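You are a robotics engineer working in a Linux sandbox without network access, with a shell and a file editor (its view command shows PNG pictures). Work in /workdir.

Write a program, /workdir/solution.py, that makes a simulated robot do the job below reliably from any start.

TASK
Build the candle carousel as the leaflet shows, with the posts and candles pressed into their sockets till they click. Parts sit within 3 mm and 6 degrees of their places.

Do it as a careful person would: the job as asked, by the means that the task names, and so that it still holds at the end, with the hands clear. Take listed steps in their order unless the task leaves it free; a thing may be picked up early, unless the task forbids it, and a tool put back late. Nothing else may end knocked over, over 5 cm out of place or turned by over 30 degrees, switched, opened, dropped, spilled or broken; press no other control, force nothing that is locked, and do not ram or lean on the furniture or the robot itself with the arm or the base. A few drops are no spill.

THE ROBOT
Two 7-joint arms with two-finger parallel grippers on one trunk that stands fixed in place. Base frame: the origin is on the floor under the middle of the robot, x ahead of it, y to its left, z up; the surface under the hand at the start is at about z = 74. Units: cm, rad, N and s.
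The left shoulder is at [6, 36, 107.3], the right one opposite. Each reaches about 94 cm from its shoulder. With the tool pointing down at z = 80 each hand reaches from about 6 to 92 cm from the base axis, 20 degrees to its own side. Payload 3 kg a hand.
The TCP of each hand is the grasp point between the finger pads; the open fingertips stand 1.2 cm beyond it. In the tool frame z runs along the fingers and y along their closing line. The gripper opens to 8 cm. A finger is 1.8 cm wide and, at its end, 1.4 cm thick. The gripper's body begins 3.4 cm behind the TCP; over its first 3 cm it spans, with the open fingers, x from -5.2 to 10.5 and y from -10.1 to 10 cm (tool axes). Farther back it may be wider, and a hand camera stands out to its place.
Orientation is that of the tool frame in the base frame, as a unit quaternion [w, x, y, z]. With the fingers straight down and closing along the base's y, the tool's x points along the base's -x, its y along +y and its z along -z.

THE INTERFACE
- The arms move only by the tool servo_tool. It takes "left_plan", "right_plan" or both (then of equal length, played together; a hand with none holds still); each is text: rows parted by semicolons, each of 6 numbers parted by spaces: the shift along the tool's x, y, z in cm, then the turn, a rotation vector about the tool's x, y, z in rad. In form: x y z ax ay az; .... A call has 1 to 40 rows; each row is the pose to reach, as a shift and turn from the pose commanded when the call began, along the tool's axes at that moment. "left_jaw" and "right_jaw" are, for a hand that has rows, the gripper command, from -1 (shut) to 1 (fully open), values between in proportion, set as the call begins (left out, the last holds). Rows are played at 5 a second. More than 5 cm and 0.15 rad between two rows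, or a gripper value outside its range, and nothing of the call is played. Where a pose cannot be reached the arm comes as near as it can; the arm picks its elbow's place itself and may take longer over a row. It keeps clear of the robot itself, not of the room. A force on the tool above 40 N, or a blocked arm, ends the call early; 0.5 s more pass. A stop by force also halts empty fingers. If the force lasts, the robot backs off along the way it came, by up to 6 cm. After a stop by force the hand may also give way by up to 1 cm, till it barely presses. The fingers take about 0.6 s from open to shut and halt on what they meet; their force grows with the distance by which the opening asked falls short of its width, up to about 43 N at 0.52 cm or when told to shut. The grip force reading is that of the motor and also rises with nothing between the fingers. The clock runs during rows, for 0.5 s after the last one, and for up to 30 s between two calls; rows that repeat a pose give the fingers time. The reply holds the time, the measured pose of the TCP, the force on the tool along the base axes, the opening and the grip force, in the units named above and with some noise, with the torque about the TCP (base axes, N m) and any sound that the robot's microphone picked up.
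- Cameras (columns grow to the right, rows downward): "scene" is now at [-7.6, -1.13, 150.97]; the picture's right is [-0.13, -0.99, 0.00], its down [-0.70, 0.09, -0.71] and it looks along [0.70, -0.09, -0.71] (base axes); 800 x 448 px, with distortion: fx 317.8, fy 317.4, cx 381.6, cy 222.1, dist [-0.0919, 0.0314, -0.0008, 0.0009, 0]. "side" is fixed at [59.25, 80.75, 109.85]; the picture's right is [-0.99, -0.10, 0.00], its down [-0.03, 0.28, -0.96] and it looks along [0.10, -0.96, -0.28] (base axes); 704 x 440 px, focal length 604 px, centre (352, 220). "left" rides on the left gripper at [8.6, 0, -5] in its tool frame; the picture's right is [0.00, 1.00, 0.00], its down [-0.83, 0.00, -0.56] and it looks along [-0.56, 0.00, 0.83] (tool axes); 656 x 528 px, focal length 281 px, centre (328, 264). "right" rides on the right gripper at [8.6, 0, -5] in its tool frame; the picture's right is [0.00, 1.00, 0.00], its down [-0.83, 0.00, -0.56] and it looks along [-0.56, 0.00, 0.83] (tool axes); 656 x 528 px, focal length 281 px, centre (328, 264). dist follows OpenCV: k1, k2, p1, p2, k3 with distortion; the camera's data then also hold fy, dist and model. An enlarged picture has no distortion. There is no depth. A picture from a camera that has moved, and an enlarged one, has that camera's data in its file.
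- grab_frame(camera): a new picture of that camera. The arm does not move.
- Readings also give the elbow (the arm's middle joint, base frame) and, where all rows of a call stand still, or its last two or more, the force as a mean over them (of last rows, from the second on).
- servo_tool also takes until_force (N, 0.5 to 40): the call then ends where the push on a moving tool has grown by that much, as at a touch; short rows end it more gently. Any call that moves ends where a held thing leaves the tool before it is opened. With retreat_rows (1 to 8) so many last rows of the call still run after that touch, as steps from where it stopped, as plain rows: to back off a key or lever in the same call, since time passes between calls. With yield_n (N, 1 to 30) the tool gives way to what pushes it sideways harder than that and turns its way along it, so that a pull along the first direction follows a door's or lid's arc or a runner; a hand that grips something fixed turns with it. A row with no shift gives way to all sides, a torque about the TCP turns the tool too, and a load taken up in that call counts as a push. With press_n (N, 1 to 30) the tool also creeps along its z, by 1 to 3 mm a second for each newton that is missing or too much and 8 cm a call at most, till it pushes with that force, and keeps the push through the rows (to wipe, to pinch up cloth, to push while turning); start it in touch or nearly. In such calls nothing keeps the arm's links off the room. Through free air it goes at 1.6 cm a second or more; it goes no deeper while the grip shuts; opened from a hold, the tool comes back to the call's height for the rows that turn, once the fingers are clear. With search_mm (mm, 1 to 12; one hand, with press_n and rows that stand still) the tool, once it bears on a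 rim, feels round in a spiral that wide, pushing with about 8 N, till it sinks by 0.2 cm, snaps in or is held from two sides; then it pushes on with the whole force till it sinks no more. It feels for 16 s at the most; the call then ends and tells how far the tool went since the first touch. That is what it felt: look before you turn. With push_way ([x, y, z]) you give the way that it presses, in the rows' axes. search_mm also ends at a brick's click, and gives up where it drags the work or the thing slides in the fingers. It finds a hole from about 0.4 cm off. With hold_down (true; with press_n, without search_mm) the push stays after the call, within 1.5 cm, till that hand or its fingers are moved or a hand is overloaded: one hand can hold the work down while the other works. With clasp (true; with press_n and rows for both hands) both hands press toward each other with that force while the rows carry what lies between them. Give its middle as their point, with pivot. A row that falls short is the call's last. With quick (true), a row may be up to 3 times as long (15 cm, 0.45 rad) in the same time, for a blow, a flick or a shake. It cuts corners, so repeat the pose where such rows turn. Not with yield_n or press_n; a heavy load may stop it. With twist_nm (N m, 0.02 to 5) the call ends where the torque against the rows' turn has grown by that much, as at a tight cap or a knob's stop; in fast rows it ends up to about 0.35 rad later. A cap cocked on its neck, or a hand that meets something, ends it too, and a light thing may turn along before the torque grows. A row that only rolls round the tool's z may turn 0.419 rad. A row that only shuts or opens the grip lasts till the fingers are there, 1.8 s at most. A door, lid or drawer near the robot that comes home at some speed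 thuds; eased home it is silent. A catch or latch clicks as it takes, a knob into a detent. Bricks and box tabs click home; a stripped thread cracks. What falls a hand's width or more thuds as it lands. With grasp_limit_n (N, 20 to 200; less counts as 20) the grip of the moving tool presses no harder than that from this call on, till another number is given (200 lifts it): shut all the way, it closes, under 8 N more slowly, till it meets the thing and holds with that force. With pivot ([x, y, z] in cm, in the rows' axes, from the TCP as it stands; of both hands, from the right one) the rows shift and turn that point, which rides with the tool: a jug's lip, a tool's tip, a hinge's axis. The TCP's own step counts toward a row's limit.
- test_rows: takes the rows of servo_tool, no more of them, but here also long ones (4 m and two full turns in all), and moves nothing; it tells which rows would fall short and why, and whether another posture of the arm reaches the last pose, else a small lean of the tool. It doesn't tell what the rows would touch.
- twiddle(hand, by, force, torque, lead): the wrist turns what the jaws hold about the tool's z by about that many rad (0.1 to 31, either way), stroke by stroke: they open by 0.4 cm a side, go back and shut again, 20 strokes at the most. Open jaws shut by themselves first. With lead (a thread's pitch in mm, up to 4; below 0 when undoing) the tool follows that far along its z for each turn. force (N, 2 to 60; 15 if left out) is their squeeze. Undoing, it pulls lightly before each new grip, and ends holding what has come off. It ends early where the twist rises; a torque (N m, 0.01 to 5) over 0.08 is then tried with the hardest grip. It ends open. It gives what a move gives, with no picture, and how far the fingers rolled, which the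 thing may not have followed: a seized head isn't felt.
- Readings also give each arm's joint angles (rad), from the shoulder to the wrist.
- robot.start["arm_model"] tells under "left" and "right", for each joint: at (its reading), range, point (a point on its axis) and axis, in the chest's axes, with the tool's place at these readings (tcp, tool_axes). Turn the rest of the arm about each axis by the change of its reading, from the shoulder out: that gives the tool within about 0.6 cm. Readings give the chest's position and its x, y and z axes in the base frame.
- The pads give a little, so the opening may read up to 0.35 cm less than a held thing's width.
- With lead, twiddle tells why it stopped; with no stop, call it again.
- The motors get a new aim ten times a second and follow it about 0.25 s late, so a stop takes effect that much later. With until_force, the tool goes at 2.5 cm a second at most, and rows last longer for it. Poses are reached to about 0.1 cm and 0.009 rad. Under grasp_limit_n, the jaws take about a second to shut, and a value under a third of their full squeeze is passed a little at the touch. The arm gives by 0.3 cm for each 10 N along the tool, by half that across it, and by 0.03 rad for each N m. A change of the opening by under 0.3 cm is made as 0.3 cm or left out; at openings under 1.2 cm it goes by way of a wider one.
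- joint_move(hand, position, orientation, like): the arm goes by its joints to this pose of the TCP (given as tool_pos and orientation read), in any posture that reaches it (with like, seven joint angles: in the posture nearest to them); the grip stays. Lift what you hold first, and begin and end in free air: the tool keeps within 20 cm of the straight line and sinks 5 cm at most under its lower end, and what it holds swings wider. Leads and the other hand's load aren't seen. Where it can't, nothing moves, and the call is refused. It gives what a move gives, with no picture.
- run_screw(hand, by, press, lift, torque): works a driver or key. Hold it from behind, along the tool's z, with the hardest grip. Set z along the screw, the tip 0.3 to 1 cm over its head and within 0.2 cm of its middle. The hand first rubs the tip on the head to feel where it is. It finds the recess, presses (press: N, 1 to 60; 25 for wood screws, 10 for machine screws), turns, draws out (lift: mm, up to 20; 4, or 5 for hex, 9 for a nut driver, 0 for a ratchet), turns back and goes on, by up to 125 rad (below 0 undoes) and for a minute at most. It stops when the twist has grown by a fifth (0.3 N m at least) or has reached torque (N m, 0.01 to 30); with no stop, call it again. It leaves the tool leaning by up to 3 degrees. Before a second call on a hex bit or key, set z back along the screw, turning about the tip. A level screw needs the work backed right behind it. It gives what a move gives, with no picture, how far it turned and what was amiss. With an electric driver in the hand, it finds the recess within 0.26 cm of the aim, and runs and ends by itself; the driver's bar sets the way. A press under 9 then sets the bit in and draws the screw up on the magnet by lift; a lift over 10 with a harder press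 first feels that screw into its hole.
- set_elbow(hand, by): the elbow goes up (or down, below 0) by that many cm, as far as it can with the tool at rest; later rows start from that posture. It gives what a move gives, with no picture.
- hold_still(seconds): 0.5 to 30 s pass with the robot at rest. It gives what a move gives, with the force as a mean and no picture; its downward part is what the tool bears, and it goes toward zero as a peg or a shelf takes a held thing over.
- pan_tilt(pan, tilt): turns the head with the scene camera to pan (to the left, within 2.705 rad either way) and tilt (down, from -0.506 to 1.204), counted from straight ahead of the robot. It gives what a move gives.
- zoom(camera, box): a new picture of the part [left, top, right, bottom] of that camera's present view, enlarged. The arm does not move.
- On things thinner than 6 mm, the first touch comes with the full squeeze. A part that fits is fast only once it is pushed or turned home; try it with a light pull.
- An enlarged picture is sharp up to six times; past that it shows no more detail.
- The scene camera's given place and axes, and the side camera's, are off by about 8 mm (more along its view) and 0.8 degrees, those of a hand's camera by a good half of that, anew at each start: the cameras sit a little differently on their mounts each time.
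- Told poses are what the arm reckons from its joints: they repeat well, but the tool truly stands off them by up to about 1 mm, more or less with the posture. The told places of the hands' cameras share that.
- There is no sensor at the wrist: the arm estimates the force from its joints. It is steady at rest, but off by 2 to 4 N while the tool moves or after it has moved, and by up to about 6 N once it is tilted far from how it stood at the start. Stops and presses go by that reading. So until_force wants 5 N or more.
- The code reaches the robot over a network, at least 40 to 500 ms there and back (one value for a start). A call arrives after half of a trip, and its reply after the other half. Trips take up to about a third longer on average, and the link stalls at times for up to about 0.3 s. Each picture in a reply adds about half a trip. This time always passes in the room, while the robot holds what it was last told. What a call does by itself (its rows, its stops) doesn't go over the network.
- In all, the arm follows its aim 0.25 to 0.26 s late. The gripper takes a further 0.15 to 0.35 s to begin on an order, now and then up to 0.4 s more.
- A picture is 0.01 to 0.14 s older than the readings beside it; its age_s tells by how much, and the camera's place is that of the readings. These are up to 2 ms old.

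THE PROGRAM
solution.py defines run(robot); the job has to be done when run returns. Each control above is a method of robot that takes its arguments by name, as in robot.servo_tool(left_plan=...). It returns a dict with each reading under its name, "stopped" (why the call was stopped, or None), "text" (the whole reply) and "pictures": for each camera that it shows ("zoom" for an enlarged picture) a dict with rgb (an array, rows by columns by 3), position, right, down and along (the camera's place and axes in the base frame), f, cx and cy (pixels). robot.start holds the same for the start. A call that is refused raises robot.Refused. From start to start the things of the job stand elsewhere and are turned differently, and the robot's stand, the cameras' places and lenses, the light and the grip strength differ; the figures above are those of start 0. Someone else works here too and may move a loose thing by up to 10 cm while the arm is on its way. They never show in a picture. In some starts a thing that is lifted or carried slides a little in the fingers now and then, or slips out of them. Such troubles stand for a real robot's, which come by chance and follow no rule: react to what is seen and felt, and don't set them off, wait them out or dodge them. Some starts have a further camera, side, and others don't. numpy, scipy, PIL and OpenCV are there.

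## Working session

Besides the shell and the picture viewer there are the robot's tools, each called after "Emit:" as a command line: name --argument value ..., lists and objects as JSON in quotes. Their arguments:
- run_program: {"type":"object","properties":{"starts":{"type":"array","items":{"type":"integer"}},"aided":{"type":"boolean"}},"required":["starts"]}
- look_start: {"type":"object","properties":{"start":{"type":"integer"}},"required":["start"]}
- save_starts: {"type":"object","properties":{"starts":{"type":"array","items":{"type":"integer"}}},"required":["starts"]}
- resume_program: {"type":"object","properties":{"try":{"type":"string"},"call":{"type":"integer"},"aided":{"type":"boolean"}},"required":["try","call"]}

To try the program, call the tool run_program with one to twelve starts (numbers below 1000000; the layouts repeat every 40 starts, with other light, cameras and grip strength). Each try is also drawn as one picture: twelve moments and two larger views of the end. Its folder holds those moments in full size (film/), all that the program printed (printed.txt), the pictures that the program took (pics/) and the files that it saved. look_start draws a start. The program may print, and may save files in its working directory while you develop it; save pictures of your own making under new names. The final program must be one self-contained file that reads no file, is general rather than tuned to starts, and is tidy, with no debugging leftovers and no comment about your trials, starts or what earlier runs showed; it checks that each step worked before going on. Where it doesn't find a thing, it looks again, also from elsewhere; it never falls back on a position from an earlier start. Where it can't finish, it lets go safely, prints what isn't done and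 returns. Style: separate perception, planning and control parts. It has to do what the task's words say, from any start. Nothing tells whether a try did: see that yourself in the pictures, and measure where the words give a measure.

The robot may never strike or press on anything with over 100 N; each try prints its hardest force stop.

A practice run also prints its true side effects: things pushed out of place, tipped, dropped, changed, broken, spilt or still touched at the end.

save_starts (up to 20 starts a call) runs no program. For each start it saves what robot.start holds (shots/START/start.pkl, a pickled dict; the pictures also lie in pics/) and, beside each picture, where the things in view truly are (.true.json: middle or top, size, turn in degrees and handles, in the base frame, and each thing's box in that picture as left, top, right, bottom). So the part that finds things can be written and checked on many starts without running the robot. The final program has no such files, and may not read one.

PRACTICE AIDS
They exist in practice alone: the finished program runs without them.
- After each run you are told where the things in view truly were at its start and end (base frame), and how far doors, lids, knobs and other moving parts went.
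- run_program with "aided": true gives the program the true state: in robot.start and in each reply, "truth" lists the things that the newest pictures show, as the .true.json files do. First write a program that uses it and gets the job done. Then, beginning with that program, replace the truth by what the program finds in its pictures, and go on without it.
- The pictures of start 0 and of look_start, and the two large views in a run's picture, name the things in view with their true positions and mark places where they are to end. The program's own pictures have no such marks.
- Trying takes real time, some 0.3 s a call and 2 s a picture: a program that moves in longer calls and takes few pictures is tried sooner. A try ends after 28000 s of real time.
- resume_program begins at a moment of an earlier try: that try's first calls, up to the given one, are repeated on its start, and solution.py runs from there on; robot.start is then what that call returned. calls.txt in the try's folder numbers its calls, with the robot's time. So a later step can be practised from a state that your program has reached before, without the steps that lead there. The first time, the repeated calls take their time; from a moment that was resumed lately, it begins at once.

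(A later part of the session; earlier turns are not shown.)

```bash
cd /workdir/dev/src && cat g_plan.py
```

```text
class Space:
    """The room that one arm has among the things and, if it is given, the other arm."""
    ARM_RADIUS, ARM_MARGIN = 6.0, 3.0
    HAND_BALLS = np.array([(0, -7.5, -6.5), (0, 0, -6.5), (0, 7.5, -6.5), (6.5, 0, -6.5),
                           (0, 0, -2), (0, 0, -14)])

    def __init__(self, chain, things, other_arm=None):
        self.chain, self.other_arm = chain, other_arm
        self.points = np.concatenate([thing.cloud for thing in things])
        self.tree = cKDTree(self.points)

    @staticmethod
    def balls(chain, tool, joints):
        """Middles of balls of the arm's radius that fill the hand and the forearm."""
        return np.vstack([apply(tool, Space.HAND_BALLS), chain.forearm(joints)])

    def hand_room(self, tool, gap):
        """The least distance from the hand to the things, up to a few cm."""
        shape = hand_shape(round(gap, 1))
        near = apply(inv(tool), self.points)
        near = near[((near > shape.bounds[0] - 4) & (near < shape.bounds[1] + 4)).all(1)]
        return min(solid.distance(near).min(initial=4) for solid in shape.solids)

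    def rooms(self, tool, joints, gap, load=None):
        """The same for the hand, the forearm, the load (a cloud of points in the tool frame) and
        the other arm."""
        rooms = np.full(4, 4.0)
        rooms[0] = self.hand_room(tool, gap)
        rooms[1] = self.nearest(self.chain.forearm(joints), 10) - self.ARM_RADIUS
        if load is not None:
            rooms[2] = self.nearest(apply(tool, load), 4)
        if self.other_arm is not None:
            apart_by = cdist(self.balls(self.chain, tool, joints), self.other_arm).min()
            rooms[3] = apart_by - 2 * self.ARM_RADIUS - self.ARM_MARGIN
        return rooms

    def room(self, tool, joints, gap, load=None):
        return self.rooms(tool, joints, gap, load).min()

    def nearest(self, points, most):
        return min(self.tree.query(points, distance_upper_bound=most)[0].min(), most)


def over_table(tool, gap, load=None):
    """How high the lowest point of the hand and its load is above the table."""
    points = [solid.tips for solid in hand_shape(round(gap, 1)).solids]
    return apply(tool, np.vstack(points if load is None else [*points, load]))[:, 2].min() - TABLE


def plan_route(space, start, joints, goal, gap, load, margin):
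    """Legs that take the tool to the goal, as low as is safe; None if there is no such way."""
    chain = space.chain
    end_joints = chain.reach(goal, joints)
    if end_joints is None:
        return None

    def rooms(tool, angles):
        return np.r_[space.rooms(tool, angles, gap, load), over_table(tool, gap, load)]

    ends = [(end, np.minimum(rooms(end, angles) - 0.2, margin - 0.45))
            for end, angles in ((start, joints), (goal, end_joints))]

    def needed(tool):
        """Near its ends, and straight above them, a route may be as tight as they are."""
        return np.min([least + 0.3 * math.dist(tool[:2, 3], end[:2, 3])
                       + 1.5 * np.linalg.norm(tool[:3, :3] - end[:3, :3])
                       for end, least in ends], axis=0).clip(max=margin)

    def passable(legs, need):
        angles, least_slack = joints, min(0.06, chain.slack(joints) - 0.02)
        for tool in (tool for leg in legs for tool in leg.poses(2.5, 0.2)):
            angles = chain.follow(tool, angles)
            if chain.slack(angles) < least_slack or (rooms(tool, angles) < need(tool)).any():
                return False
        return True

    def headroom(tool, angles):
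        """The height up to which the tool can rise straight from a pose."""
        while tool[2, 3] < CEILING:
            angles = chain.follow(shifted(tool, 1.5 * EZ), angles)
            if chain.slack(angles) < 0.15:
                break
            tool = shifted(tool, 1.5 * EZ)
        return tool[2, 3]

    def at_height(tool, height):
        return shifted(tool, (height - tool[2, 3]) * EZ)

    roll = chain.roll_sign * (end_joints - joints)[chain.ROLL]
    likely = abs(Leg(start, goal).twist + roll) > math.pi
    tops = headroom(start, joints), headroom(goal, end_joints)
    for long_way in (likely, not likely):
        direct = Leg(start, goal, long_way)
        if passable([direct], lambda tool: margin + 1.5):
            return [direct]
        for height in np.arange(min(max(start[2, 3], goal[2, 3]), CEILING - 1), CEILING, 1.5):
            up, over = (at_height(end, np.clip(height, end[2, 3], top))
                        for end, top in zip((start, goal), tops))
            across = [Leg(up, over, long_way)]
            if height > min(tops):
                summit = at_height(direct.at(0.5), height)
                across = [Leg(up, summit), Leg(summit, over)]
            legs = [leg for leg in (Leg(start, up), *across, Leg(over, goal))
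                    if leg.length > 0.01 or leg.turn > 0.001]
            if passable(legs, needed):
                return legs
    return None


CEILING = TABLE + 46
ROOMY, TIGHT = 1.5, 0.7    # how clear of things a route keeps, if it can and at the least
HOVER = 0.7             # how far above its entry a part is lined up
SITE_YAW = -35 * DEG    # the line of the posts, along the left arm's reach
SPINS = np.arange(24) * 15 * DEG
SKEWS = np.array([0, 25, -25, 45, -45]) * DEG
MEETING_PLACES = np.array([(60, 0, 110), (64, 0, 100), (60, 15, 104), (60, -15, 104)])
PARTING = 12.0          # how far the hands draw back from each other round a handover


def stance_cost(space, seed, tool, gap, lift):
    """How awkward it is to come straight down by lift to this pose; infinite if it can't be."""
    chain = space.chain
    if over_table(tool, gap) < 0.1 or tilt_of(tool) > 50 * DEG or abs(tool[2, 1]) > 0.35:
        return math.inf
    joints = chain.reach(tool, seed)
    slack, room = chain.slack(joints), 4.0
    for height in np.linspace(0, lift, 4):
        raised = shifted(tool, height * EZ)
        joints = chain.follow(raised, joints) if slack > 0 else None
        slack = min(slack, chain.slack(joints))
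        if slack < 0.12 or (room := min(room, space.room(raised, joints, gap))) < 0.12:
            return math.inf
    above = min(space.hand_room(shifted(raised, height * EZ), gap) for height in (3, 6, 9))
    return (4 * max(0, 0.5 - slack) + 1.5 * max(0, 1.6 - room) + 0.5 * max(0, 2 - above)
            + 0.1 * abs(joints[chain.ROLL] + 0.3))


class Placing:
    """A way to put a part into a seat: the tool's pose when the part sits there."""

    def __init__(self, cost, seat, tool, goal):
        self.cost, self.seat, self.tool, self.goal = cost, seat, tool, goal


class Picking:
    """A way for a hand to take a part: hold is the tool's pose in the part once it has it, and
    offset a turn of the tool from there while it grasps, which the part follows."""

    def __init__(self, cost, hand, part, grip, hold, offset=np.eye(4)):
        self.cost, self.hand, self.part, self.grip = cost, hand, part, grip
        self.hold, self.offset = hold, offset
        self.placing = None    # how it goes on, if the hand can place the part from this hold
        self.meeting = None    # the part's pose in the air, if it is taken from the other hand

    @property
    def tool(self):
        return self.part.at @ self.hold @ self.offset


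def cheapest(plans):
    return min((plan for plan in plans if plan and plan.cost < math.inf),
               key=lambda plan: plan.cost, default=None)


def holds(hand, part, grips):
    """The ways for a hand to hold a part by these grips, the usual first."""
    kind, itself = part.kind, Space(None, [Thing(part.shape, np.eye(4))])
    choices = [(grip, pitch) for grip in grips for pitch in grip.pitches]
    for rank, (grip, pitch) in enumerate(choices):
        for spin in (0, math.pi) if kind.flats else SPINS:
            hold = pose(grip.point, grip.axes @ tool_axes(spin, pitch))
            blind = kind is VANE and grips is kind.grips and spin > 0    # the peg is not seen
            if itself.hand_room(hold, grip.opening) > 0.05:
                yield Picking(0.4 * rank + 1.5 * blind, hand, part, grip, hold)


def spare_holds(hand, part, space):
    """The ways for a hand to take a part as it lies: across its length, or so far askew that the
    fingers swing it round as they shut."""
    heading = math.atan2(*(part.at[:2, :3] @ part.kind.long_axis)[::-1])
    itself = Space(None, [part])
    for (order, usual), skew in itertools.product(enumerate(part.kind.spares), SKEWS):
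        grip, point = usual.askew(skew), part.point(*usual.point)
        swung = [Thing(part.shape, turned(part.at, share * skew * EZ, point)) for share in (0.5, 1)]
        if skew and min(space.nearest(thing.cloud, 1) for thing in swung) < 0.4:
            continue
        for (rank, pitch), way in itertools.product(enumerate(grip.pitches), (0, math.pi)):
            tool = drawn_back(pose(point, tool_axes(heading + way + skew, pitch)), 0.7)
            tool = shifted(tool, np.clip(0.12 - over_table(tool, grip.opening), 0, 0.4) * EZ)
            if itself.hand_room(tool, grip.opening) > 0.05:
                hold = inv(swung[-1].at) @ tool
                yield Picking(0.6 * order + 0.15 * rank + 3 * abs(skew), hand, part, grip, hold,
                              inv(part.at @ hold) @ tool)


class Planner:
    """Chooses how parts are handled. Its whim, which the job raises after each setback, blurs the
    costs, so that a step which failed is not tried in the same way again."""

    def __init__(self, world, hands):
        self.world, self.hands = world, hands
        self.whim, self.chance = 0.0, np.random.default_rng(0)

    def blur(self):
        return self.whim * self.chance.random()

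    def space(self, hand, part):
        return Space(hand.chain, self.world.things(*self.world.family(part)))

    def placing(self, hand, part, hold, gap, seats):
        """The least awkward way to put a part that is held like this into one of the seats."""
        kind, space = part.kind, self.space(hand, part)
        turns = np.arange(kind.folds) * kind.period if kind.folds else SPINS
        goals = [(seat, seat.at @ flat(0, 0, 0, turn)) for seat in seats for turn in turns]
        return cheapest(Placing(stance_cost(space, hand.joints, goal @ hold, gap, kind.entry + 4)
                                + self.blur(), seat, goal @ hold, goal) for seat, goal in goals)

    def with_placing(self, pickings, seats):
        """The cheapest of the pickings once the placing is counted in, or None."""
        best, placings = None, {}
        for plan in sorted(pickings, key=lambda plan: plan.cost):
            if plan.cost >= (best.cost if best else math.inf):
                break
            kind, (x, y) = plan.part.kind, plan.hold[:2, 1]
            spin = wrap(math.atan2(y, x) + 0.01, kind.period) if kind.folds else 0.0
            alike = (plan.hand, plan.grip, round(plan.hold[2, 0], 2), round(spin, 2))
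            if alike not in placings:
                placings[alike] = self.placing(plan.hand, plan.part, plan.hold,
                                               plan.grip.opening, seats)
            plan.placing = placings[alike]
            plan.cost += plan.placing.cost if plan.placing else math.inf
            best = cheapest([best, plan])
        return best

    def picking(self, part, seats):
        """The least awkward way to take a part straight to one of the seats, or None."""
        plans, rolls = [], (0, -4 * DEG, 4 * DEG) if part.kind.flats and part.host else (0,)
        for hand in self.hands:
            space, crossing = self.space(hand, part), -0.03 * hand.sign * part.middle[1]
            for usual, roll in itertools.product(holds(hand, part, part.kind.grips), rolls):
                plan = Picking(usual.cost, hand, part, usual.grip, usual.hold,
                               pose(rotation=rot(roll * EX)))
                plan.cost += (stance_cost(space, hand.joints, plan.tool, plan.grip.opening, 6)
                              + 4 * abs(roll) + crossing + self.blur())
                plans.append(plan)
        return self.with_placing(plans, seats)

    def rescue(self, part, seats):
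        """A way to pick up a fallen part, if possible so that the other hand can take it over."""
        plans, best = [], None
        for hand in self.hands:
            space = self.space(hand, part)
            for plan in spare_holds(hand, part, space):
                plan.cost += stance_cost(space, hand.joints, plan.tool, plan.grip.opening, 6)
                plan.cost += self.blur()
                plans.append(plan)
        for plan in sorted(plans, key=lambda plan: plan.cost)[:16]:
            if plan.cost + 2 >= (best.cost if best else math.inf):
                break
            if not plan_route(Space(plan.hand.chain, self.world.things()), plan.hand.tool,
                              plan.hand.joints, shifted(plan.tool, 6 * EZ), plan.grip.opening,
                              None, TIGHT):
                continue
            taking = self.handover(plan.hand, part, plan.hold, plan.grip.opening, seats)
            if taking and taking.placing:
                plan.cost += taking.cost - taking.placing.cost
            else:
                plan.cost += taking.cost + 3 if taking else 20
            best = cheapest([best, plan])
        return best

    def handover(self, giver, part, held_by, gap, seats):
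        """How the other hand can take over a part that the giver holds like this, or None. If it
        can't take it so as to place it, it may take it so as to hand it back."""
        direct = self.meetings(giver, part, held_by, gap, part.kind.grips)
        return (self.with_placing(direct, seats)
                or cheapest(self.meetings(giver, part, held_by, gap, part.kind.relays)))

    def meetings(self, giver, part, held_by, gap, grips):
        """Some ways for the other hand to take the part from the giver by one of these grips."""
        body, plans = Space(None, [Thing(hand_shape(round(gap, 1)), held_by)]), []
        for plan in holds(giver.other, part, grips):
            coming = [drawn_back(plan.hold, way) for way in (0, 2, 4, 8)]
            going = [shifted(plan.hold, way * held_by[:3, 2]) for way in (2, 4, 8)]
            room = min(body.hand_room(tool, plan.grip.opening) for tool in coming + going)
            if room > 0.2:
                plan.cost += 2 * max(0, 2 - room) + self.blur()
                plans.append(plan)
        space, plans = self.space(giver, part), sorted(plans, key=lambda plan: plan.cost)[:6]
        for plan in plans:
            rated = [(meeting_cost(space, giver, at @ held_by, at @ plan.hold) + self.blur(), at)
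                     for at in meeting_poses(giver, held_by, plan.hold)]
            cost, plan.meeting = next(
                ((cost, at) for cost, at in sorted(rated, key=lambda entry: entry[0])
                 if cost < math.inf and in_reach(giver, at @ held_by)
                 and in_reach(giver.other, at @ plan.hold)), (math.inf, None))
            plan.cost += cost
        return plans


def in_reach(hand, goal):
    """Whether a hand gets to a pose from where it is, if nothing stands in its way."""
    return any(hand.chain.can_follow(Leg(hand.tool, goal, long_way), hand.joints)
               for long_way in (False, True))


def meeting_poses(giver, held_by, hold):
    """Poses of a part in mid-air at which each hand comes to it from its own side."""
    def frame(down, across):
        return np.c_[across, down, np.cross(across, down)]

    across = unit(held_by[:3, 2] - hold[:3, 2])
    down = unit(np.cross(across, np.cross(held_by[:3, 2] + 0.01 * held_by[:3, 0], across)))
    facing = frame(-EZ, -giver.sign * EY) @ frame(down, across).T
    middle = (held_by[:3, 3] + hold[:3, 3]) / 2
    for place, yaw, tip in itertools.product(MEETING_PLACES, (-30, 0, 30), (0, 30, 60, 90)):
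        turn = rot(yaw * DEG * EZ) @ rot(-tip * DEG * EY) @ facing
        yield pose(place - turn @ middle, turn)


def meeting_cost(space, giver, giving, taking):
    """How awkward it is for the two hands to meet at these poses; infinite if they can't."""
    cost, forearms = 0, []
    for hand, tool in ((giver, giving), (giver.other, taking)):
        chain = hand.chain
        joints = chain.reach(tool, chain.READY)
        if chain.slack(joints) < 0.25 or over_table(tool, OPEN) < 6:
            return math.inf
        parted = chain.follow(drawn_back(tool, PARTING), joints)
        slack = min(chain.slack(joints), chain.slack(parted))
        forearms.append(chain.forearm(joints))
        if slack < 0.2 or space.hand_room(tool, OPEN) < 3 or space.nearest(forearms[-1], 10) < 9:
            return math.inf
        cost += 4 * max(0, 0.6 - slack) + 0.5 * tilt_of(tool) + 0.1 * np.ptp(joints - chain.READY)
    return cost if cdist(*forearms).min() > 2 * Space.ARM_RADIUS + 4 else math.inf


def viewpoints(hand, space, target, keys, blockers, other_eye, blur):
    """Poses of the tool from which the hand's camera sees the key points round a target, the best
    first. They look at it from another side than the other hand's camera."""
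    eye_now = (hand.tool @ hand.mount)[:3, 3]
    rated = []
    for heading, dip, distance in itertools.product(SPINS, np.array([22, 35, 48]) * DEG,
                                                    (25, 31, 37)):
        sight = rot(heading * EZ) @ rot(dip * EY) @ EX
        eye = target - distance * sight
        if hand.sign * (eye - target)[1] < 4:
            continue
        axes = tool_axes(heading, max(0, 45 * DEG - dip))
        cost = (distance / 12 + math.dist(eye, eye_now) / 40 + blur()
                + 6 * abs(sight @ unit(target - other_eye)) ** 2)
        rated.append((cost, eye, pose(eye - axes @ hand.mount[:3, 3], axes)))
    found = []
    for cost, eye, tool in sorted(rated, key=lambda entry: entry[0]):
        if len(found) >= 3 and cost > found[2][0]:
            break
        joints = hand.chain.reach(tool, hand.joints)
        if (hand.chain.slack(joints) < 0.25 or over_table(tool, OPEN) < 3
                or space.room(tool, joints, OPEN) < 3):
            continue
        hidden = np.any([blocker.hides(keys, eye) for blocker in blockers], axis=0)
        found = sorted([*found, (cost + 8 * hidden.mean(), tool)], key=lambda entry: entry[0])
    return [tool for _, tool in found[:6]]


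def key_points(kind, at):
    """Points on the foot of a part at this pose, and under them where it will enter."""
    cloud = kind.shape.cloud
    foot = cloud[(cloud[:, 2] < kind.shape.bounds[0, 2] + 1.0)
                 & (np.hypot(cloud[:, 0], cloud[:, 1]) < (1 if kind is VANE else 10))]
    if kind is CROSSBAR:
        foot = foot[np.abs(foot[:, 0]) > 6]
    points = apply(at, foot[some(np.arange(len(foot)), 24)])
    return np.vstack([points, points - (HOVER - 0.2) * EZ])


def sweep(base, site):
    """The base at some points of its way to a site."""
    return [Thing(base.shape, at) for at in Leg(base.at, site).poses(3, 9)]


def well_placed(base):
    """Whether both arms reach all of the base's sockets where it stands."""
    x, y = base.at[:2, 3]
    return x < 70 and -13 < y < 5 and abs(wrap(yaw_of(base.at) - SITE_YAW, math.pi)) < 25 * DEG


def plan_site(world, base):
    """A pose for the base near the robot's middle, and the loose parts that are in its way."""
    yaw = yaw_of(base.at) + wrap(SITE_YAW - yaw_of(base.at), math.pi)
    others = world.things(*world.family(base))
    options = []
    for x, y, _ in grid((65, 68), (-11, 3), 1.0):
        site = flat(x, y, base.at[2, 3], yaw)
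        way = cKDTree(np.linspace(base.at[:2, 3], (x, y), 8))
        hit = [thing for thing in others if way.query(thing.cloud[::5, :2])[0].min() < 13.0]
        if all(isinstance(thing, Part) and not thing.host for thing in hit):
            options.append((x + abs(y + 2) / 2 + 6 * len(hit), site, hit))
    if not options:
        raise Trouble("there is no room for the base")
    return min(options, key=lambda option: option[0])[1:]


def plan_slide(hands, world, base, site):
    """The least awkward way to slide the base to the site by one of its wooden sockets."""
    grip, plans = BASE.grips[0], []
    for hand in hands:
        space = Space(hand.chain, world.things(base))
        for end, spin in itertools.product((0, math.pi), SPINS[::2]):
            hold = flat(0, 0, 0, end) @ pose(grip.point, tool_axes(spin))
            start = hand.chain.reach(base.at @ hold, hand.joints)
            if start is None or hand.chain.slack(hand.chain.follow(site @ hold, start)) < 0.3:
                continue
            cost = sum(stance_cost(space, hand.joints, at @ hold, grip.opening, 6)
                       for at in (base.at, site))
            plans.append(Picking(cost + 0.3 * (1 + math.cos(spin)), hand, base, grip, hold))
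    return cheapest(plans)


def free_spots(world, part, keep_clear, views):
    """Some seats on the bare table, well clear of all things, for a part that is in the way."""
    clouds = [thing.cloud[::4, :2] for thing in (*world.things(part), *keep_clear)]
    tree = cKDTree(np.concatenate(clouds))
    table = Thing(None, flat(0, 0, TABLE))
    ring = 3.5 * np.c_[np.cos(SIXTHS), np.sin(SIXTHS), 0 * SIXTHS]
    spots = []
    for (x, y, _), yaw in itertools.product(grid((58, 76), WORK_AREA[1], 2.0), (0, math.pi / 2)):
        outline = apply(flat(x, y, TABLE, yaw), part.shape.cloud[::15] * (1, 1, 0))
        if tree.query(outline[:, :2])[0].min() < 4:
            continue
        around = (outline[:, None] + ring).reshape(-1, 3)
        bare = np.max([view.like(view.project(around)[0], GREY, 2) for view in views], axis=0)
        if bare.min() > 0.5:
            spots.append((-math.dist((x, y), part.middle[:2]), flat(x, y, 0, yaw)))
    return [Seat(part.kind, table, at) for _, at in apart(spots, 6, 4)]
```

```bash
cd /workdir/dev/src && cat h_control.py
```

```text
# ======================================================================================
# Control
# ======================================================================================

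class Trouble(Exception):
    """A step did not go as planned; the job looks again and has another go."""


class Lost(Trouble):
    """A part is not where it was thought to be."""

    def __init__(self, part, how):
        super().__init__(f"the {part.kind.name} {how}")
        self.part = part


class Askew(Trouble):
    """A part sits otherwise in the fingers than was thought, so the step is planned anew."""


class Link:
    """The robot and its newest readings."""

    def __init__(self, robot):
        self.robot, self.readings = robot, robot.start
        self.clicks = 0    # how often something was heard to snap home

    def call(self, name, **arguments):
        try:
            reply = getattr(self.robot, name)(**arguments)
        except self.robot.Refused as refusal:
            raise Trouble(f"{name} was refused: {refusal}") from refusal
        if "left_tool_pos" in reply:
            self.readings = reply
        sounds = [line for line in reply["text"].splitlines() if line.startswith("heard")]
        self.clicks += any("snap" in sound or "click" in sound for sound in sounds)
        return reply


class Hand:
    """One arm with its gripper and its camera."""
    ROW_LENGTH, ROW_TURN = 4.5, 0.14

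    def __init__(self, link, side):
        self.link, self.side = link, side
        self.sign = 1 if side == "left" else -1
        start = link.readings
        chest = pose(start["chest position"], np.array(start["chest axes"]).T)
        self.chain = Chain(start["arm_model"][side], chest)
        self.lens = View(start["pictures"][side])
        self.told_mount = inv(self.tool) @ self.lens.at
        self.fix = np.eye(4)    # the camera's true pose in the frame of its told one
        self.white = 128.0
        self.aim = self.tool    # the pose that the arm was last told, which rows are counted from
        self.other = None
        self.load, self.hold = None, None    # the part in the fingers, and the tool's pose in it
        self.grip = None

    def reading(self, name):
        return self.link.readings[f"{self.side}_{name}"]

    @property
    def tool(self):
        w, x, y, z = self.reading("orientation")
        return pose(self.reading("tool_pos"), Rotation.from_quat([x, y, z, w]).as_matrix())

    @property
    def joints(self):
        return np.array(self.reading("joint angles"))

    @property
    def gap(self):
        return self.reading("finger_gap")

    @property
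    def mount(self):
        return self.told_mount @ self.fix

    @property
    def body(self):
        return Thing(hand_shape(round(self.gap, 1)), self.tool)

    def picture(self, points=None, margin=1.0):
        """A new picture, enlarged to show these points with a margin."""
        if points is None:
            picture = self.link.call("grab_frame", camera=self.side)["pictures"][self.side]
        else:
            self.lens.at = self.tool @ self.mount
            box = self.lens.window(points, margin)
            picture = self.link.call("zoom", camera=self.side, box=box)["pictures"]["zoom"]
        fingers = Thing(hand_shape(round(self.gap, 1), camera=False), self.tool)
        return View(picture, self.fix, self.white, [fingers, self.other.body])

    def play(self, poses, gap=None, **options):
        """Runs the tool through the poses, in as many calls as that takes."""
        if gap is not None:
            options[f"{self.side}_jaw"] = float(np.clip(2 * gap / OPEN - 1, -1, 1))
        while True:
            back = inv(self.aim)
            rows = [np.r_[(back @ goal)[:3, 3], rotvec(back @ goal)] for goal in poses[:40]]
            rows = list(itertools.takewhile(lambda row: np.linalg.norm(row[3:]) < 2.8, rows))
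            options[f"{self.side}_plan"] = "; ".join(
                " ".join(f"{value:.4f}" for value in row) for row in rows)
            reply = self.link.call("servo_tool", **options)
            lag = Leg(poses[len(rows) - 1], self.tool)
            self.aim = self.tool if reply["stopped"] else lag.at(0.3 * (lag.length < 0.35))
            poses = poses[len(rows):]
            self.mind_load("left the tool" in reply["text"])
            self.other.mind_load(False)
            if reply["stopped"] or not poses:
                return reply

    def mind_load(self, gone):
        """Carries the part in the fingers along, and notices when it is gone."""
        if not self.load:
            return
        part = self.load
        part.at = self.tool @ inv(self.hold)
        if gone or self.gap < self.grip.empty:
            self.load, part.held = None, False
            raise Lost(part, "slipped out of the fingers")

    def glide(self, leg, gap=None):
        """Follows a leg through free air, starting and ending gently."""
        for _ in range(2):
            count = leg.steps(self.ROW_LENGTH / 1.5, self.ROW_TURN / 1.5)
            shares = np.arange(1, count + 1) / count
            reply = self.play([leg.at(share * share * (3 - 2 * share)) for share in shares], gap)
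            leg = Leg(self.tool, leg.goal)
            if leg.length < 0.5 and leg.turn < 0.04 and not reply["stopped"]:
                return
            self.aim = self.tool
            if reply["stopped"] or leg.length > 3:
                break
        raise Trouble(f"the {self.side} arm fell short of its goal")

    def follow(self, legs, gap=None):
        """Follows a route; the fingers are set once they are clear of where they were."""
        for number, leg in enumerate(legs):
            self.glide(leg, gap if number == min(1, len(legs) - 1) else None)
        if gap is not None and abs(self.gap - gap) > 0.4:
            self.set_gap(gap)

    def feel(self, goal, force, row=0.5):
        """Goes slowly to a pose, unless it meets this force; tells how much of the way is left."""
        leg = Leg(self.aim, goal)
        reply = self.play(leg.poses(row, 0.04), until_force=force)
        left = (goal[:3, 3] - self.tool[:3, 3]) @ unit(leg.shift)
        if reply["stopped"] and leg.length > 0.1:
            self.aim = leg.at(1 - left / leg.length)
        return left

    def shift(self, way, force, row=0.5):
        return self.feel(shifted(self.aim, way), force, row)

    def wiggle(self, way):
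        """Feels round in a small spiral till the part in the fingers sinks along the way."""
        push_way = [float(value) for value in way @ self.aim[:3, :3]]
        self.play([self.aim] * 2, press_n=8, search_mm=3, push_way=push_way)
        self.aim = self.tool

    def press(self, way, force):
        self.shift((0.9 + force / 15) * way, force, row=0.15)

    def centre(self, spot):
        """Nudges the tool till, by its readings, the origin of its load is right over a spot."""
        for _ in range(4):
            error = (spot - self.load.at[:3, 3]) * (1, 1, 0)
            if np.linalg.norm(error) < 0.04:
                return
            self.play([shifted(self.aim, 0.8 * error)] * 2)

    def raise_elbow(self):
        """Brings the elbow back up when many turns of the tool have swung it aside."""
        if abs(self.joints[self.chain.SWIVEL]) > 0.7:
            self.link.call("set_elbow", hand=self.side, by=15)

    def set_gap(self, gap):
        self.play([self.aim] * 4, gap)

    def grasp(self, grip):
        """Shuts the fingers on a part; tells whether they found it as wide as they should."""
        self.set_gap(0)
        if grip.width - grip.give < self.gap < grip.width + 0.12:
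            return True
        self.set_gap(grip.opening)
        return False

    def carry(self, part, grip, hold):
        self.load, self.grip, self.hold, part.held = part, grip, hold, True

    def release(self):
        self.load.held, self.load = False, None
        self.set_gap(self.grip.opening)
```

```bash
cd /workdir/dev/src && cat j_job.py
```

```text
# ======================================================================================
# The job
# ======================================================================================

# Where the left hand looks from: position, heading and tilt. The right hand mirrors it.
SURVEY = [((64, 20, 108), 0, 0), ((67, 4, 100), -10, 22), ((62, 12, 102), -20, -22),
          ((67, 16, 102), 70, 0), ((68, 10, 102), -90, 0), ((59, 8, 102), -160, 0)]
LOOKOUTS = [((63, 18, 106), -12, 0), ((68, 19, 106), -75, 0), ((64, 30, 104), 30, 0),
            ((72, 19, 106), -130, 0)]
INSPECTION = ((62, 26, 98), -80, 18)
REST = ((60, 46, 104), 0, 0)
SAG = 1.2               # how far a carried part may hang lower than is thought
PATIENCE = 8            # how many setbacks in a row the job puts up with
MOST_STEPS = 150
SETBACKS = (Trouble, ValueError, cv2.error)    # a fit to a picture that shows too little may fail


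def station(hand, position, heading, tilt):
    x, y, z = position
    return pose((x, hand.sign * y, z), tool_axes(hand.sign * heading * DEG, tilt * DEG))


class Job:
    def __init__(self, robot):
        link = Link(robot)
        self.hands = left, right = Hand(link, "left"), Hand(link, "right")
        left.other, right.other = right, left
        self.world = World()
        self.planner = Planner(self.world, self.hands)
        self.overviews = {}     # each hand's latest picture of the whole table
        self.seats = []         # where the part in the fingers may go
        self.doubted = []       # parts that are not where the world has them
        self.setbacks = 0       # since a part was last put in its place
        self.wary = False       # whether things may have changed unseen
        self.inspected = False

    # ---- getting about

    def space(self, hand):
        other = hand.other
        carried = self.world.family(hand.load) if hand.load else []
        return Space(hand.chain, self.world.things(*carried),
                     Space.balls(other.chain, other.tool, other.joints))

    def route(self, hand, goal, gap, margin=ROOMY):
        load = None
        if hand.load:
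            cloud = hand.load.cloud
            load = apply(inv(hand.tool), np.vstack([cloud, cloud - SAG * EZ]))
        return plan_route(self.space(hand), hand.tool, hand.joints, goal, max(gap or 0, hand.gap),
                          load, margin)

    def travel(self, hand, goal, gap=None, make_way=True):
        """Takes the tool to a pose through free air, and sets the fingers on the way."""
        legs = self.route(hand, goal, gap)
        if legs is None and make_way:
            self.rest(hand.other)
            legs = self.route(hand, goal, gap)
        if legs is None:
            legs = self.route(hand, goal, gap, TIGHT)
        if legs is None:
            self.rest(hand)
            legs = self.route(hand, goal, gap, TIGHT)
        if legs is None:
            raise Trouble(f"there is no free way for the {hand.side} arm")
        hand.follow(legs, gap)

    def rest(self, hand):
        """Takes a hand aside, where it is in nothing's way."""
        goal = station(hand, *REST)
        if Leg(hand.tool, goal).length > 1:
            hand.follow(self.route(hand, goal, None) or self.route(hand, goal, None, TIGHT) or [])

    def rest_both(self):
        """Takes both hands aside; either of them may have to wait for the other."""
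        for hand in 2 * self.hands:
            self.rest(hand)

    def watch(self, hand, keys, worker_at):
        """Brings a hand's camera to where it sees the key points when the other hand works there
        with its tool at this pose; tells whether it found such a place."""
        worker, space = hand.other, self.space(hand)
        joints = worker.chain.reach(worker_at, worker.joints)
        if joints is not None:
            balls = Space.balls(worker.chain, worker_at, joints)
            space.other_arm = np.vstack([space.other_arm, balls])
        blockers = [*self.world.things(worker.load), Thing(hand_shape(2.0), worker_at)]
        for tool in viewpoints(hand, space, keys.mean(0), keys, blockers,
                               (worker_at @ worker.mount)[:3, 3], self.planner.blur):
            if math.dist(tool[:3, 3], hand.tool[:3, 3]) < 4 and hand.gap > OPEN - 0.5:
                return True
            legs = self.route(hand, tool, OPEN)
            if legs:
                hand.follow(legs, OPEN)
                return True
        return False

    def back_off(self):
        """Gets the hands away from whatever they were doing."""
        for hand in sorted(self.hands, key=lambda hand: bool(hand.load)):
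            if hand.load and hand.load.kind is BASE:
                hand.release()
            if min(self.space(hand).hand_room(hand.tool, hand.gap) - 1,
                   over_table(hand.tool, hand.gap)) < 2.5 or hand.load:
                way = -hand.tool[:3, 2] if tilt_of(hand.tool) > 35 * DEG and not hand.load else EZ
                hand.shift(5 * way, 15, row=1.0)
        for hand in self.hands:
            if hand.load:
                self.rest(hand)

    # ---- looking

    def survey(self):
        """Finds the kit, and from the same pictures how each camera sits on its hand."""
        def go(hand, goal):
            roll = (hand.chain.reach(goal, hand.joints) - hand.joints)[Chain.ROLL]
            hand.glide(Leg(hand.tool, goal, abs(roll) > math.pi), OPEN)

        for hand in self.hands:
            go(hand, station(hand, *REST))
        views_by_hand, aside = [], 3 * self.setbacks * np.array([0, 1, 0.5]) % 7
        for hand in self.hands:
            views = []
            for position, heading, tilt in SURVEY:
                go(hand, station(hand, position + aside, heading, tilt))
                if not views:
                    hand.white = table_colour(hand.picture())
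                views.append(hand.picture())
            views_by_hand.append(views)
            go(hand, station(hand, *REST))
        world, fixes, missing = read_table(views_by_hand)
        if missing:
            raise Trouble("not found: " + ", ".join(missing))
        self.world = self.planner.world = world
        for hand, fix in zip(self.hands, fixes):
            hand.fix = hand.fix @ fix
        self.overviews = {hand: views[0] for hand, views in zip(self.hands, views_by_hand)}

    def take_stock(self):
        """Gets the hands clear, checks the loose parts, and looks for those that have gone."""
        world = self.world
        self.back_off()
        eyes = [hand for hand in self.hands if not hand.load]
        for number, lookout in enumerate(LOOKOUTS):
            for hand in sorted(eyes, key=lambda hand: hand.sign * hand.tool[1, 3]):
                self.travel(hand, station(hand, *lookout), OPEN)
            views = [hand.picture() for hand in eyes]
            if number == 0:
                self.overviews.update(zip(eyes, views))
                self.doubted += [part for part in world.parts if part.stands_free
                                 and part not in self.doubted
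                                 and world.fit_loose(views, part) < SEEN]
            sought = [part for part in self.doubted if len(eyes) == 2 or part.kind is BASE]
            for part in list(sought):
                if self.search(eyes, views, part):
                    sought.remove(part)
                    self.doubted.remove(part)
            if not sought:
                self.wary = False
                return
        raise Trouble("not found: " + ", ".join(part.kind.name for part in sought))

    def search(self, eyes, views, part):
        """Looks closely at the likeliest places of a part; tells whether it is at one of them."""
        world, before, fits = self.world, part.at, []
        guesses = [(world.fit_in_place, at) for at in world.homes(part)]
        guesses += [(world.fit_anywhere, before)] * bool(part.host)
        guesses += [(world.fit_resting, at) for at in likely_places(world, views, part)]
        for fit, at in guesses:
            world.move(part, at)
            close = [eye.picture(part.cloud, 3.0) for eye in eyes]
            fits.append((fit(world.anchor(close, *world.family(part)), part), part.at))
            if fits[-1][0] > WELL_SEEN:
                break
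        found, at = max(fits, key=lambda fit: fit[0], default=(0, before))
        world.move(part, at if found > SEEN + 0.1 else before)
        if found > SEEN + 0.1:
            world.lodge(part)
        return found > SEEN + 0.1

    def refresh(self, hand, part):
        """Measures a part anew with the hand that is about to take it; tells how far it was off."""
        world, before = self.world, part.middle
        view = hand.picture(part.cloud, 1.5)
        if (world.fit_in_place if part.host else world.fit_loose)([view], part) < SEEN:
            raise Lost(part, "is not where it was")
        return math.dist(before, part.middle)

    def measure_hold(self, hand, eyes, fit):
        """Measures how the part sits in a hand; tells how far it has spun about its own z."""
        part, before = hand.load, Thing(hand.load.shape, hand.load.at)
        if fit([eye.picture(part.cloud, 2.5) for eye in eyes], part) < SEEN:
            part.at = before.at
            raise Trouble(f"the {part.kind.name} is not seen well in the fingers")
        hand.hold = inv(part.at) @ hand.tool
        if cKDTree(before.cloud).query(part.cloud)[0].max() > 0.8:
            raise Askew(f"the {part.kind.name} has shifted in the fingers")
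        return yaw_of(inv(before.at) @ part.at)

    def check_base(self, hand, seat):
        """Makes sure that the carousel still stands where it stood."""
        base = self.world.of_kind(BASE)[0]
        view = hand.picture(np.vstack([base.cloud, seat.at[:3, 3]]), 1.5)
        if self.world.fit_loose([view], base) < SEEN:
            raise Lost(base, "is not where it was")

    def check_seated(self, hand, part):
        """Makes sure that a part that was let go of sits in its seat."""
        seat, kind, world = part.seat, part.kind, self.world
        views = [eye.picture(part.cloud, 1.5) for eye in (hand, hand.other)]
        fits = []
        for at in (seat.nearest(part.at) @ kind.droop, part.at):
            world.move(part, at)
            play = world.freedom(part, (0.15, 0.15, 0.3, 0.03, 0.03, 0.08))
            fits.append((world.fit_at_seat(views, part, play, seat), part.at))
            if fits[-1][0] > 0.8:
                break
        found, at = max(fits, key=lambda fit: fit[0])
        sits = found > SEEN and seat.holds(at)
        world.move(part, seat.nearest(at) if part.clicked and not sits else at)
        if not (part.clicked if kind.clicks else sits):
            part.seat = None
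            raise Lost(part, "does not sit right")

    def inspect(self):
        """Looks the finished carousel over from both sides, and doubts the parts that it misses."""
        world, views = self.world, []
        cloud = np.vstack([part.cloud[::10] for part in world.parts])
        for hand in self.hands:
            self.travel(hand, station(hand, *INSPECTION), OPEN)
        for hand in self.hands:
            views.append(hand.picture(cloud))
        world.anchor(views)
        for part in world.parts:
            if part.seat and not part.clicked and not world.shows(views, part):
                part.seat = None
                self.doubted.append(part)
        self.inspected = True

    def free_spots(self, part, keep_clear=()):
        return free_spots(self.world, part, keep_clear, self.overviews.values())

    # ---- handling

    def take_hold(self, picking):
        hand, part = picking.hand, picking.part
        self.travel(hand, shifted(picking.tool, 6 * EZ), picking.grip.opening)
        if self.refresh(hand, part) > 1.0:
            raise Trouble(f"the {part.kind.name} has been moved")
        hand.glide(Leg(hand.tool, shifted(picking.tool, 5 * EZ)))
        if hand.feel(picking.tool, 8) > 0.3 or not hand.grasp(picking.grip):
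            raise Lost(part, "could not be taken")
        hand.carry(part, picking.grip, picking.hold)

    def pick(self, picking, seats):
        """Grasps a part that is bound for one of the seats, and lifts it clear of its host."""
        hand, part, self.seats = picking.hand, picking.part, seats
        self.take_hold(picking)
        lift, way, start = 1.3, EZ, hand.aim
        if part.host and lean_of(part.at) < 15 * DEG:
            lift += max(0, part.host.cloud[:, 2].max() - part.cloud[:, 2].min())
            way = part.at[:3, 2]
        host, part.host, part.pressed = part.host, None, False
        if hand.shift(lift * way, 15) > 0.5:
            hand.feel(start, 7)
            part.host = host
            self.withdraw(hand)
            raise Lost(part, "does not come free")

    def withdraw(self, hand):
        hand.release()
        hand.glide(Leg(hand.tool, shifted(hand.tool, 6 * EZ)))
        hand.raise_elbow()

    def set_down(self, hand, tool):
        """Puts the part in the fingers on the table, which it touches at this pose of the tool."""
        part = hand.load
        self.travel(hand, shifted(tool, 3 * EZ))
        hand.shift(-4.5 * EZ, 7, row=0.25)
        self.withdraw(hand)
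        self.world.move(part, shifted(part.at, (TABLE - part.cloud[:, 2].min()) * EZ))
        self.world.lodge(part)
        self.refresh(hand, part)

    def lay_down(self, hand):
        """Gets rid of the part in the fingers, however it is held."""
        part, tool = hand.load, station(hand, *REST)
        upright = tilt_of(hand.hold) < 40 * DEG
        axis = (tool @ inv(hand.hold))[:3, :3] @ (EZ if upright else part.kind.long_axis)
        tool = turned(tool, swing(axis, EZ if upright else axis * (1, 1, 0)), tool[:3, 3])
        load = apply(inv(hand.hold), part.shape.cloud)
        tool = shifted(tool, -over_table(tool, hand.gap, load) * EZ)
        offset = tool[:3, 3] - apply(tool, load).mean(0)
        space = self.planner.space(hand, part)
        for seat in self.free_spots(part):
            tool[:2, 3] = (apply(seat.at, part.shape.middle) + offset)[:2]
            if (stance_cost(space, hand.joints, tool, OPEN / 2, 6) < 9
                    and space.room(tool, hand.chain.reach(tool, hand.joints), OPEN / 2, load) > 2
                    and self.route(hand, shifted(tool, 3 * EZ), None)):
                return self.set_down(hand, tool)
        raise Trouble(f"there is no room to put the {part.kind.name} down")

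    def let_go(self, hand):
        """Lowers the part in the fingers beside the work till it touches, and opens them."""
        self.rest(hand)
        hand.shift((TABLE - hand.load.cloud[:, 2].min() - 1) * EZ, 7)
        self.withdraw(hand)

    def hand_over(self, giver, taking):
        """Passes the part in the giver's fingers to the other hand."""
        taker, part, grip = giver.other, giver.load, taking.grip
        self.travel(giver, taking.meeting @ giver.hold)
        self.travel(taker, drawn_back(taking.tool, PARTING), grip.opening, make_way=False)
        for fit, distance in ((self.world.fit_anywhere, 5), (self.world.fit_closely, 2.5)):
            spin = self.measure_hold(giver, (taker, giver), fit)
            if not part.kind.flats:
                taking.hold = flat(0, 0, 0, -spin) @ taking.hold
            taker.feel(drawn_back(taking.tool, distance), 8, row=1.0)
        if taker.feel(taking.tool, 8) > 0.3 or not taker.grasp(grip):
            taker.feel(drawn_back(taker.aim, PARTING), 15, row=1.0)
            raise Trouble(f"the {part.kind.name} could not be taken over")
        giver.release()
        taker.carry(part, grip, taking.hold)
        giver.feel(drawn_back(giver.aim, PARTING), 15, row=1.0)
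        self.rest(giver)

    # ---- building

    def bring_base(self):
        """Slides the base to where both arms reach all of its sockets. If a part is in the way,
        picks up that one instead."""
        world = self.world
        base = world.of_kind(BASE)[0]
        site, in_the_way = plan_site(world, base)
        if in_the_way:
            part = in_the_way[0]
            return self.fetch([part], self.free_spots(part, sweep(base, site)))
        picking = plan_slide(self.hands, world, base, site)
        if not picking:
            raise Trouble("neither hand reaches the base")
        hand = picking.hand
        self.take_hold(picking)
        hand.play(Leg(hand.tool, site @ picking.hold).poses(0.8, 0.05))
        self.withdraw(hand)
        self.refresh(hand, base)

    def fetch(self, parts, seats):
        """Picks up the first of these parts that can be brought to one of the seats."""
        for part in parts:
            entered = [seat for seat in seats if seat.guides and seat.is_entered(part.at)]
            if entered:
                return self.push_home(part, entered[0])
            picking = self.planner.picking(part, seats) or self.planner.rescue(part, seats)
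            if picking:
                if picking.placing:
                    self.attend(picking.hand, picking.placing)
                return self.pick(picking, seats)
        raise Trouble(f"neither hand can take the {parts[0].kind.name} to its place")

    def attend(self, hand, placing):
        """Brings the other hand to where it sees this one put a part into its seat."""
        seat = placing.seat
        if not seat.guides:
            return
        rise = (seat.kind.entry + HOVER) * EZ
        task = key_points(seat.kind, shifted(placing.goal, rise)), shifted(placing.tool, rise)
        if not self.watch(hand.other, *task):
            self.rest_both()
            if not self.watch(hand.other, *task):
                raise Trouble(f"the {hand.other.side} hand finds no place to look from")

    def forward(self, hand):
        """Takes the part in the fingers one step on: into its seat if it is held in a way that
        allows it, else into the other hand, else back onto the table."""
        part, planner, gap = hand.load, self.planner, hand.grip.opening
        placing = planner.placing(hand, part, hand.hold, gap, self.seats)
        if placing and placing.seat.guides:
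            return self.deliver(hand, placing)
        if placing:
            return self.set_down(hand, placing.tool)
        self.rest_both()
        for each in self.hands:
            each.raise_elbow()
        taking = planner.handover(hand, part, hand.hold, gap, self.seats)
        return self.hand_over(hand, taking) if taking else self.lay_down(hand)

    def deliver(self, hand, placing):
        """Puts the part in the fingers into a seat."""
        part, seat, watcher = hand.load, placing.seat, hand.other
        self.attend(hand, placing)
        self.check_base(watcher, seat)
        lookout = watcher.tool
        self.travel(hand, shifted(seat.nearest(placing.goal) @ hand.hold,
                                  (part.kind.entry + HOVER + 2) * EZ))
        if Leg(lookout, watcher.tool).length > 1:
            self.attend(hand, placing)
        held = functools.partial(self.world.fit_held, tool=hand.tool)
        self.measure_hold(hand, (hand, watcher), held)
        self.line_up(hand, seat)
        hand.shift((0.3 - HOVER) * EZ, 7)
        hand.centre((seat.at @ flat(0, 0, part.kind.entry))[:3, 3])
        self.insert(hand, seat)

    def push_home(self, part, seat):
        """Takes hold of a part that has entered its seat but does not sit right, and pushes it."""
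        picking = self.planner.picking(part, [seat])
        if not picking:
            raise Trouble(f"neither hand reaches the {part.kind.name}")
        self.attend(picking.hand, picking.placing)
        self.take_hold(picking)
        self.seats = [seat]
        self.insert(picking.hand, seat)

    def line_up(self, hand, seat):
        """Brings the part in the fingers right over its seat, by the pictures of both hands."""
        part, kind, close = hand.load, hand.load.kind, False
        for _ in range(5):
            goal = seat.nearest(part.at) @ flat(0, 0, kind.entry + HOVER)
            if hand.feel(goal @ hand.hold, 7) > 0.3:
                hand.shift(0.7 * EZ, 15)
            elif close:
                return
            target = key_points(kind, part.at).mean(0)
            views = [eye.picture(target, kind.window) for eye in (hand, hand.other)]
            in_fingers = Freedom((0.3, 0.06, 0.3, 0.012, 0.05, 0.02), (part, hand.tool))
            if self.world.fit_at_seat(views, part, in_fingers, seat) < SEEN:
                raise Trouble(f"the {kind.name} or its place is not seen")
            hand.hold = inv(part.at) @ hand.tool
            side, height, lean, turn = seat.error(part.at)
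            close = (side < 0.2 and abs(height - kind.entry - HOVER) < 0.35
                     and math.hypot(lean, turn) < 0.03)
        raise Trouble(f"the {kind.name} does not come over its place")

    def lower(self, hand, seat, height, row):
        """Tells whether the part in the fingers went down to about this height above its seat."""
        part, down = hand.load, -seat.at[:3, 2]
        for force, stuck in ((7, False), (12, False), (7, True)):
            if stuck:
                hand.wiggle(down)
            hand.shift((seat.error(part.at)[1] - height + force / 14) * down, force, row)
            if seat.error(part.at)[1] < height + part.kind.proud:
                return True
        return False

    def insert(self, hand, seat):
        """Lowers the part into its seat, presses it till it clicks if it has to, and lets go."""
        part, kind, down, clicks = hand.load, hand.load.kind, -seat.at[:3, 2], hand.link.clicks
        marks = [(kind.entry - 1.2, 0.15), (2.6, 0.5)] if kind is SPINDLE else []
        marks = [mark for mark in marks if mark[0] < seat.error(part.at)[1]] + [(0, 0.15)]
        if all(self.lower(hand, seat, *mark) for mark in marks):
            for force in (26, 34) if kind.clicks else ():
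                if hand.link.clicks == clicks:
                    hand.press(down, force)
        elif not kind.clicks or hand.link.clicks == clicks:
            hand.shift(-(kind.entry + HOVER - seat.error(part.at)[1]) * down, 15)
            raise Trouble(f"the {kind.name} does not go in")
        # One that takes a second full press without a sound or a move was home already.
        part.clicked = kind.clicks and (hand.link.clicks > clicks or part.pressed)
        part.host, part.seat, part.pressed = seat.host, seat, True
        self.withdraw(hand)
        self.check_seated(hand, part)
        self.setbacks = self.planner.whim = 0

    def advance(self):
        """Does the next thing that is to be done; tells whether there was one."""
        world = self.world
        holder = next((hand for hand in self.hands if hand.load), None)
        if not world.parts:
            self.survey()
        elif self.wary or self.doubted and not holder:
            self.take_stock()
        elif holder:
            self.forward(holder)
        elif not well_placed(world.of_kind(BASE)[0]) and not any(p.clicked for p in world.parts):
            self.bring_base()
        elif world.open_stages():
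            seats = world.open_stages()[0]
            self.fetch(world.spares(seats[0].kind), seats)
        elif not self.inspected:
            self.inspect()
        else:
            return False
        return True

    def build(self):
        """Works through the leaflet; after any trouble it looks again before it goes on."""
        for _ in range(MOST_STEPS):
            try:
                if self.setbacks > PATIENCE or not self.advance():
                    break
            except SETBACKS as trouble:
                print(trouble)
                self.wary = not isinstance(trouble, Askew)
                if isinstance(trouble, Lost) and trouble.part not in self.doubted:
                    self.doubted.append(trouble.part)
                self.planner.whim = 0.7 * max(0, self.setbacks - 1)
                self.setbacks += 1
        self.finish()

    def finish(self):
        """Puts down what the hands still hold, takes them aside, and tells what is not done."""
        for hand in self.hands:
            for step in (self.lay_down, self.let_go):
                with contextlib.suppress(*SETBACKS):
                    if hand.load:
                        step(hand)
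        for step in (self.back_off, self.rest_both):
            with contextlib.suppress(*SETBACKS):
                step()
        left = [f"{len(seats)} x {seats[0].kind.name}" for seats in self.world.open_stages()]
        if not self.world.stages:
            print("Not done: the kit was not found, and nothing is built.")
        else:
            print("Not done: " + ", ".join(left) if left else "The carousel is built.")


def run(robot):
    Job(robot).build()
```

```bash
cd /workdir/runs; ls 025_start53; grep -n -i -E "force|stop" 025_start53/calls.txt | grep -v until_force | head; head -c 1500 025_start53/calls.txt
```

```text
calls.txt
film
film.png
pics
printed.txt
solution.py
1 2.3 s servo_tool
2 4.8 s servo_tool
3 7.4 s servo_tool
4 7.8 s grab_frame
5 8.3 s grab_frame
6 10.8 s servo_tool
7 11.1 s grab_frame
8 13.8 s servo_tool
9 14.2 s grab_frame
10 18.8 s servo_tool
11 19.2 s grab_frame
12 26.2 s servo_tool
13 26.6 s grab_frame
14 30.4 s servo_tool
15 30.7 s grab_frame
16 37.7 s servo_tool
17 40.4 s servo_tool
18 40.8 s grab_frame
19 41.4 s grab_frame
20 43.7 s servo_tool
21 44.1 s grab_frame
22 47.0 s servo_tool
23 47.3 s grab_frame
24 51.9 s servo_tool
25 52.2 s grab_frame
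26 59.2 s servo_tool
27 59.6 s grab_frame
28 63.4 s servo_tool
29 63.8 s grab_frame
30 70.8 s servo_tool
31 89.9 s servo_tool
32 90.3 s zoom
33 91.5 s servo_tool
34 94.3 s servo_tool
35 96.4 s servo_tool
36 97.8 s servo_tool
37 99.5 s servo_tool
38 103.6 s servo_tool
39 104.9 s servo_tool
40 108.8 s servo_tool
41 110.6 s servo_tool
42 111.8 s servo_tool
43 112.2 s zoom
44 113.8 s servo_tool
45 117.3 s servo_tool
46 117.7 s zoom
47 118.9 s servo_tool
48 121.9 s servo_tool
49 124.0 s servo_tool
50 128.2 s servo_tool
51 130.0 s servo_tool
52 131.2 s servo_tool
53 131.5 s zoom
54 135.3 s servo_tool
55 138.9 s servo_tool
56 139.2 s zoom
57 140.4 s servo_tool
58 143.5 s servo_tool
59 145.6 s servo_tool
60 147.0 s servo_tool
61 147.6 s zoom
62 149.2 s servo_tool
63 151.4 s servo_tool
64 151.8 s zoom
65 152.3 s zoom
66 154.4 s servo_tool
67 154.7 s zoom
68 155.2 s zoom
69 156.5 s servo_tool
70 157.6 s servo_tool
71 158.8 s servo_tool
72 160.0 s servo_tool
73 161.3 s servo_tool
74 16
```

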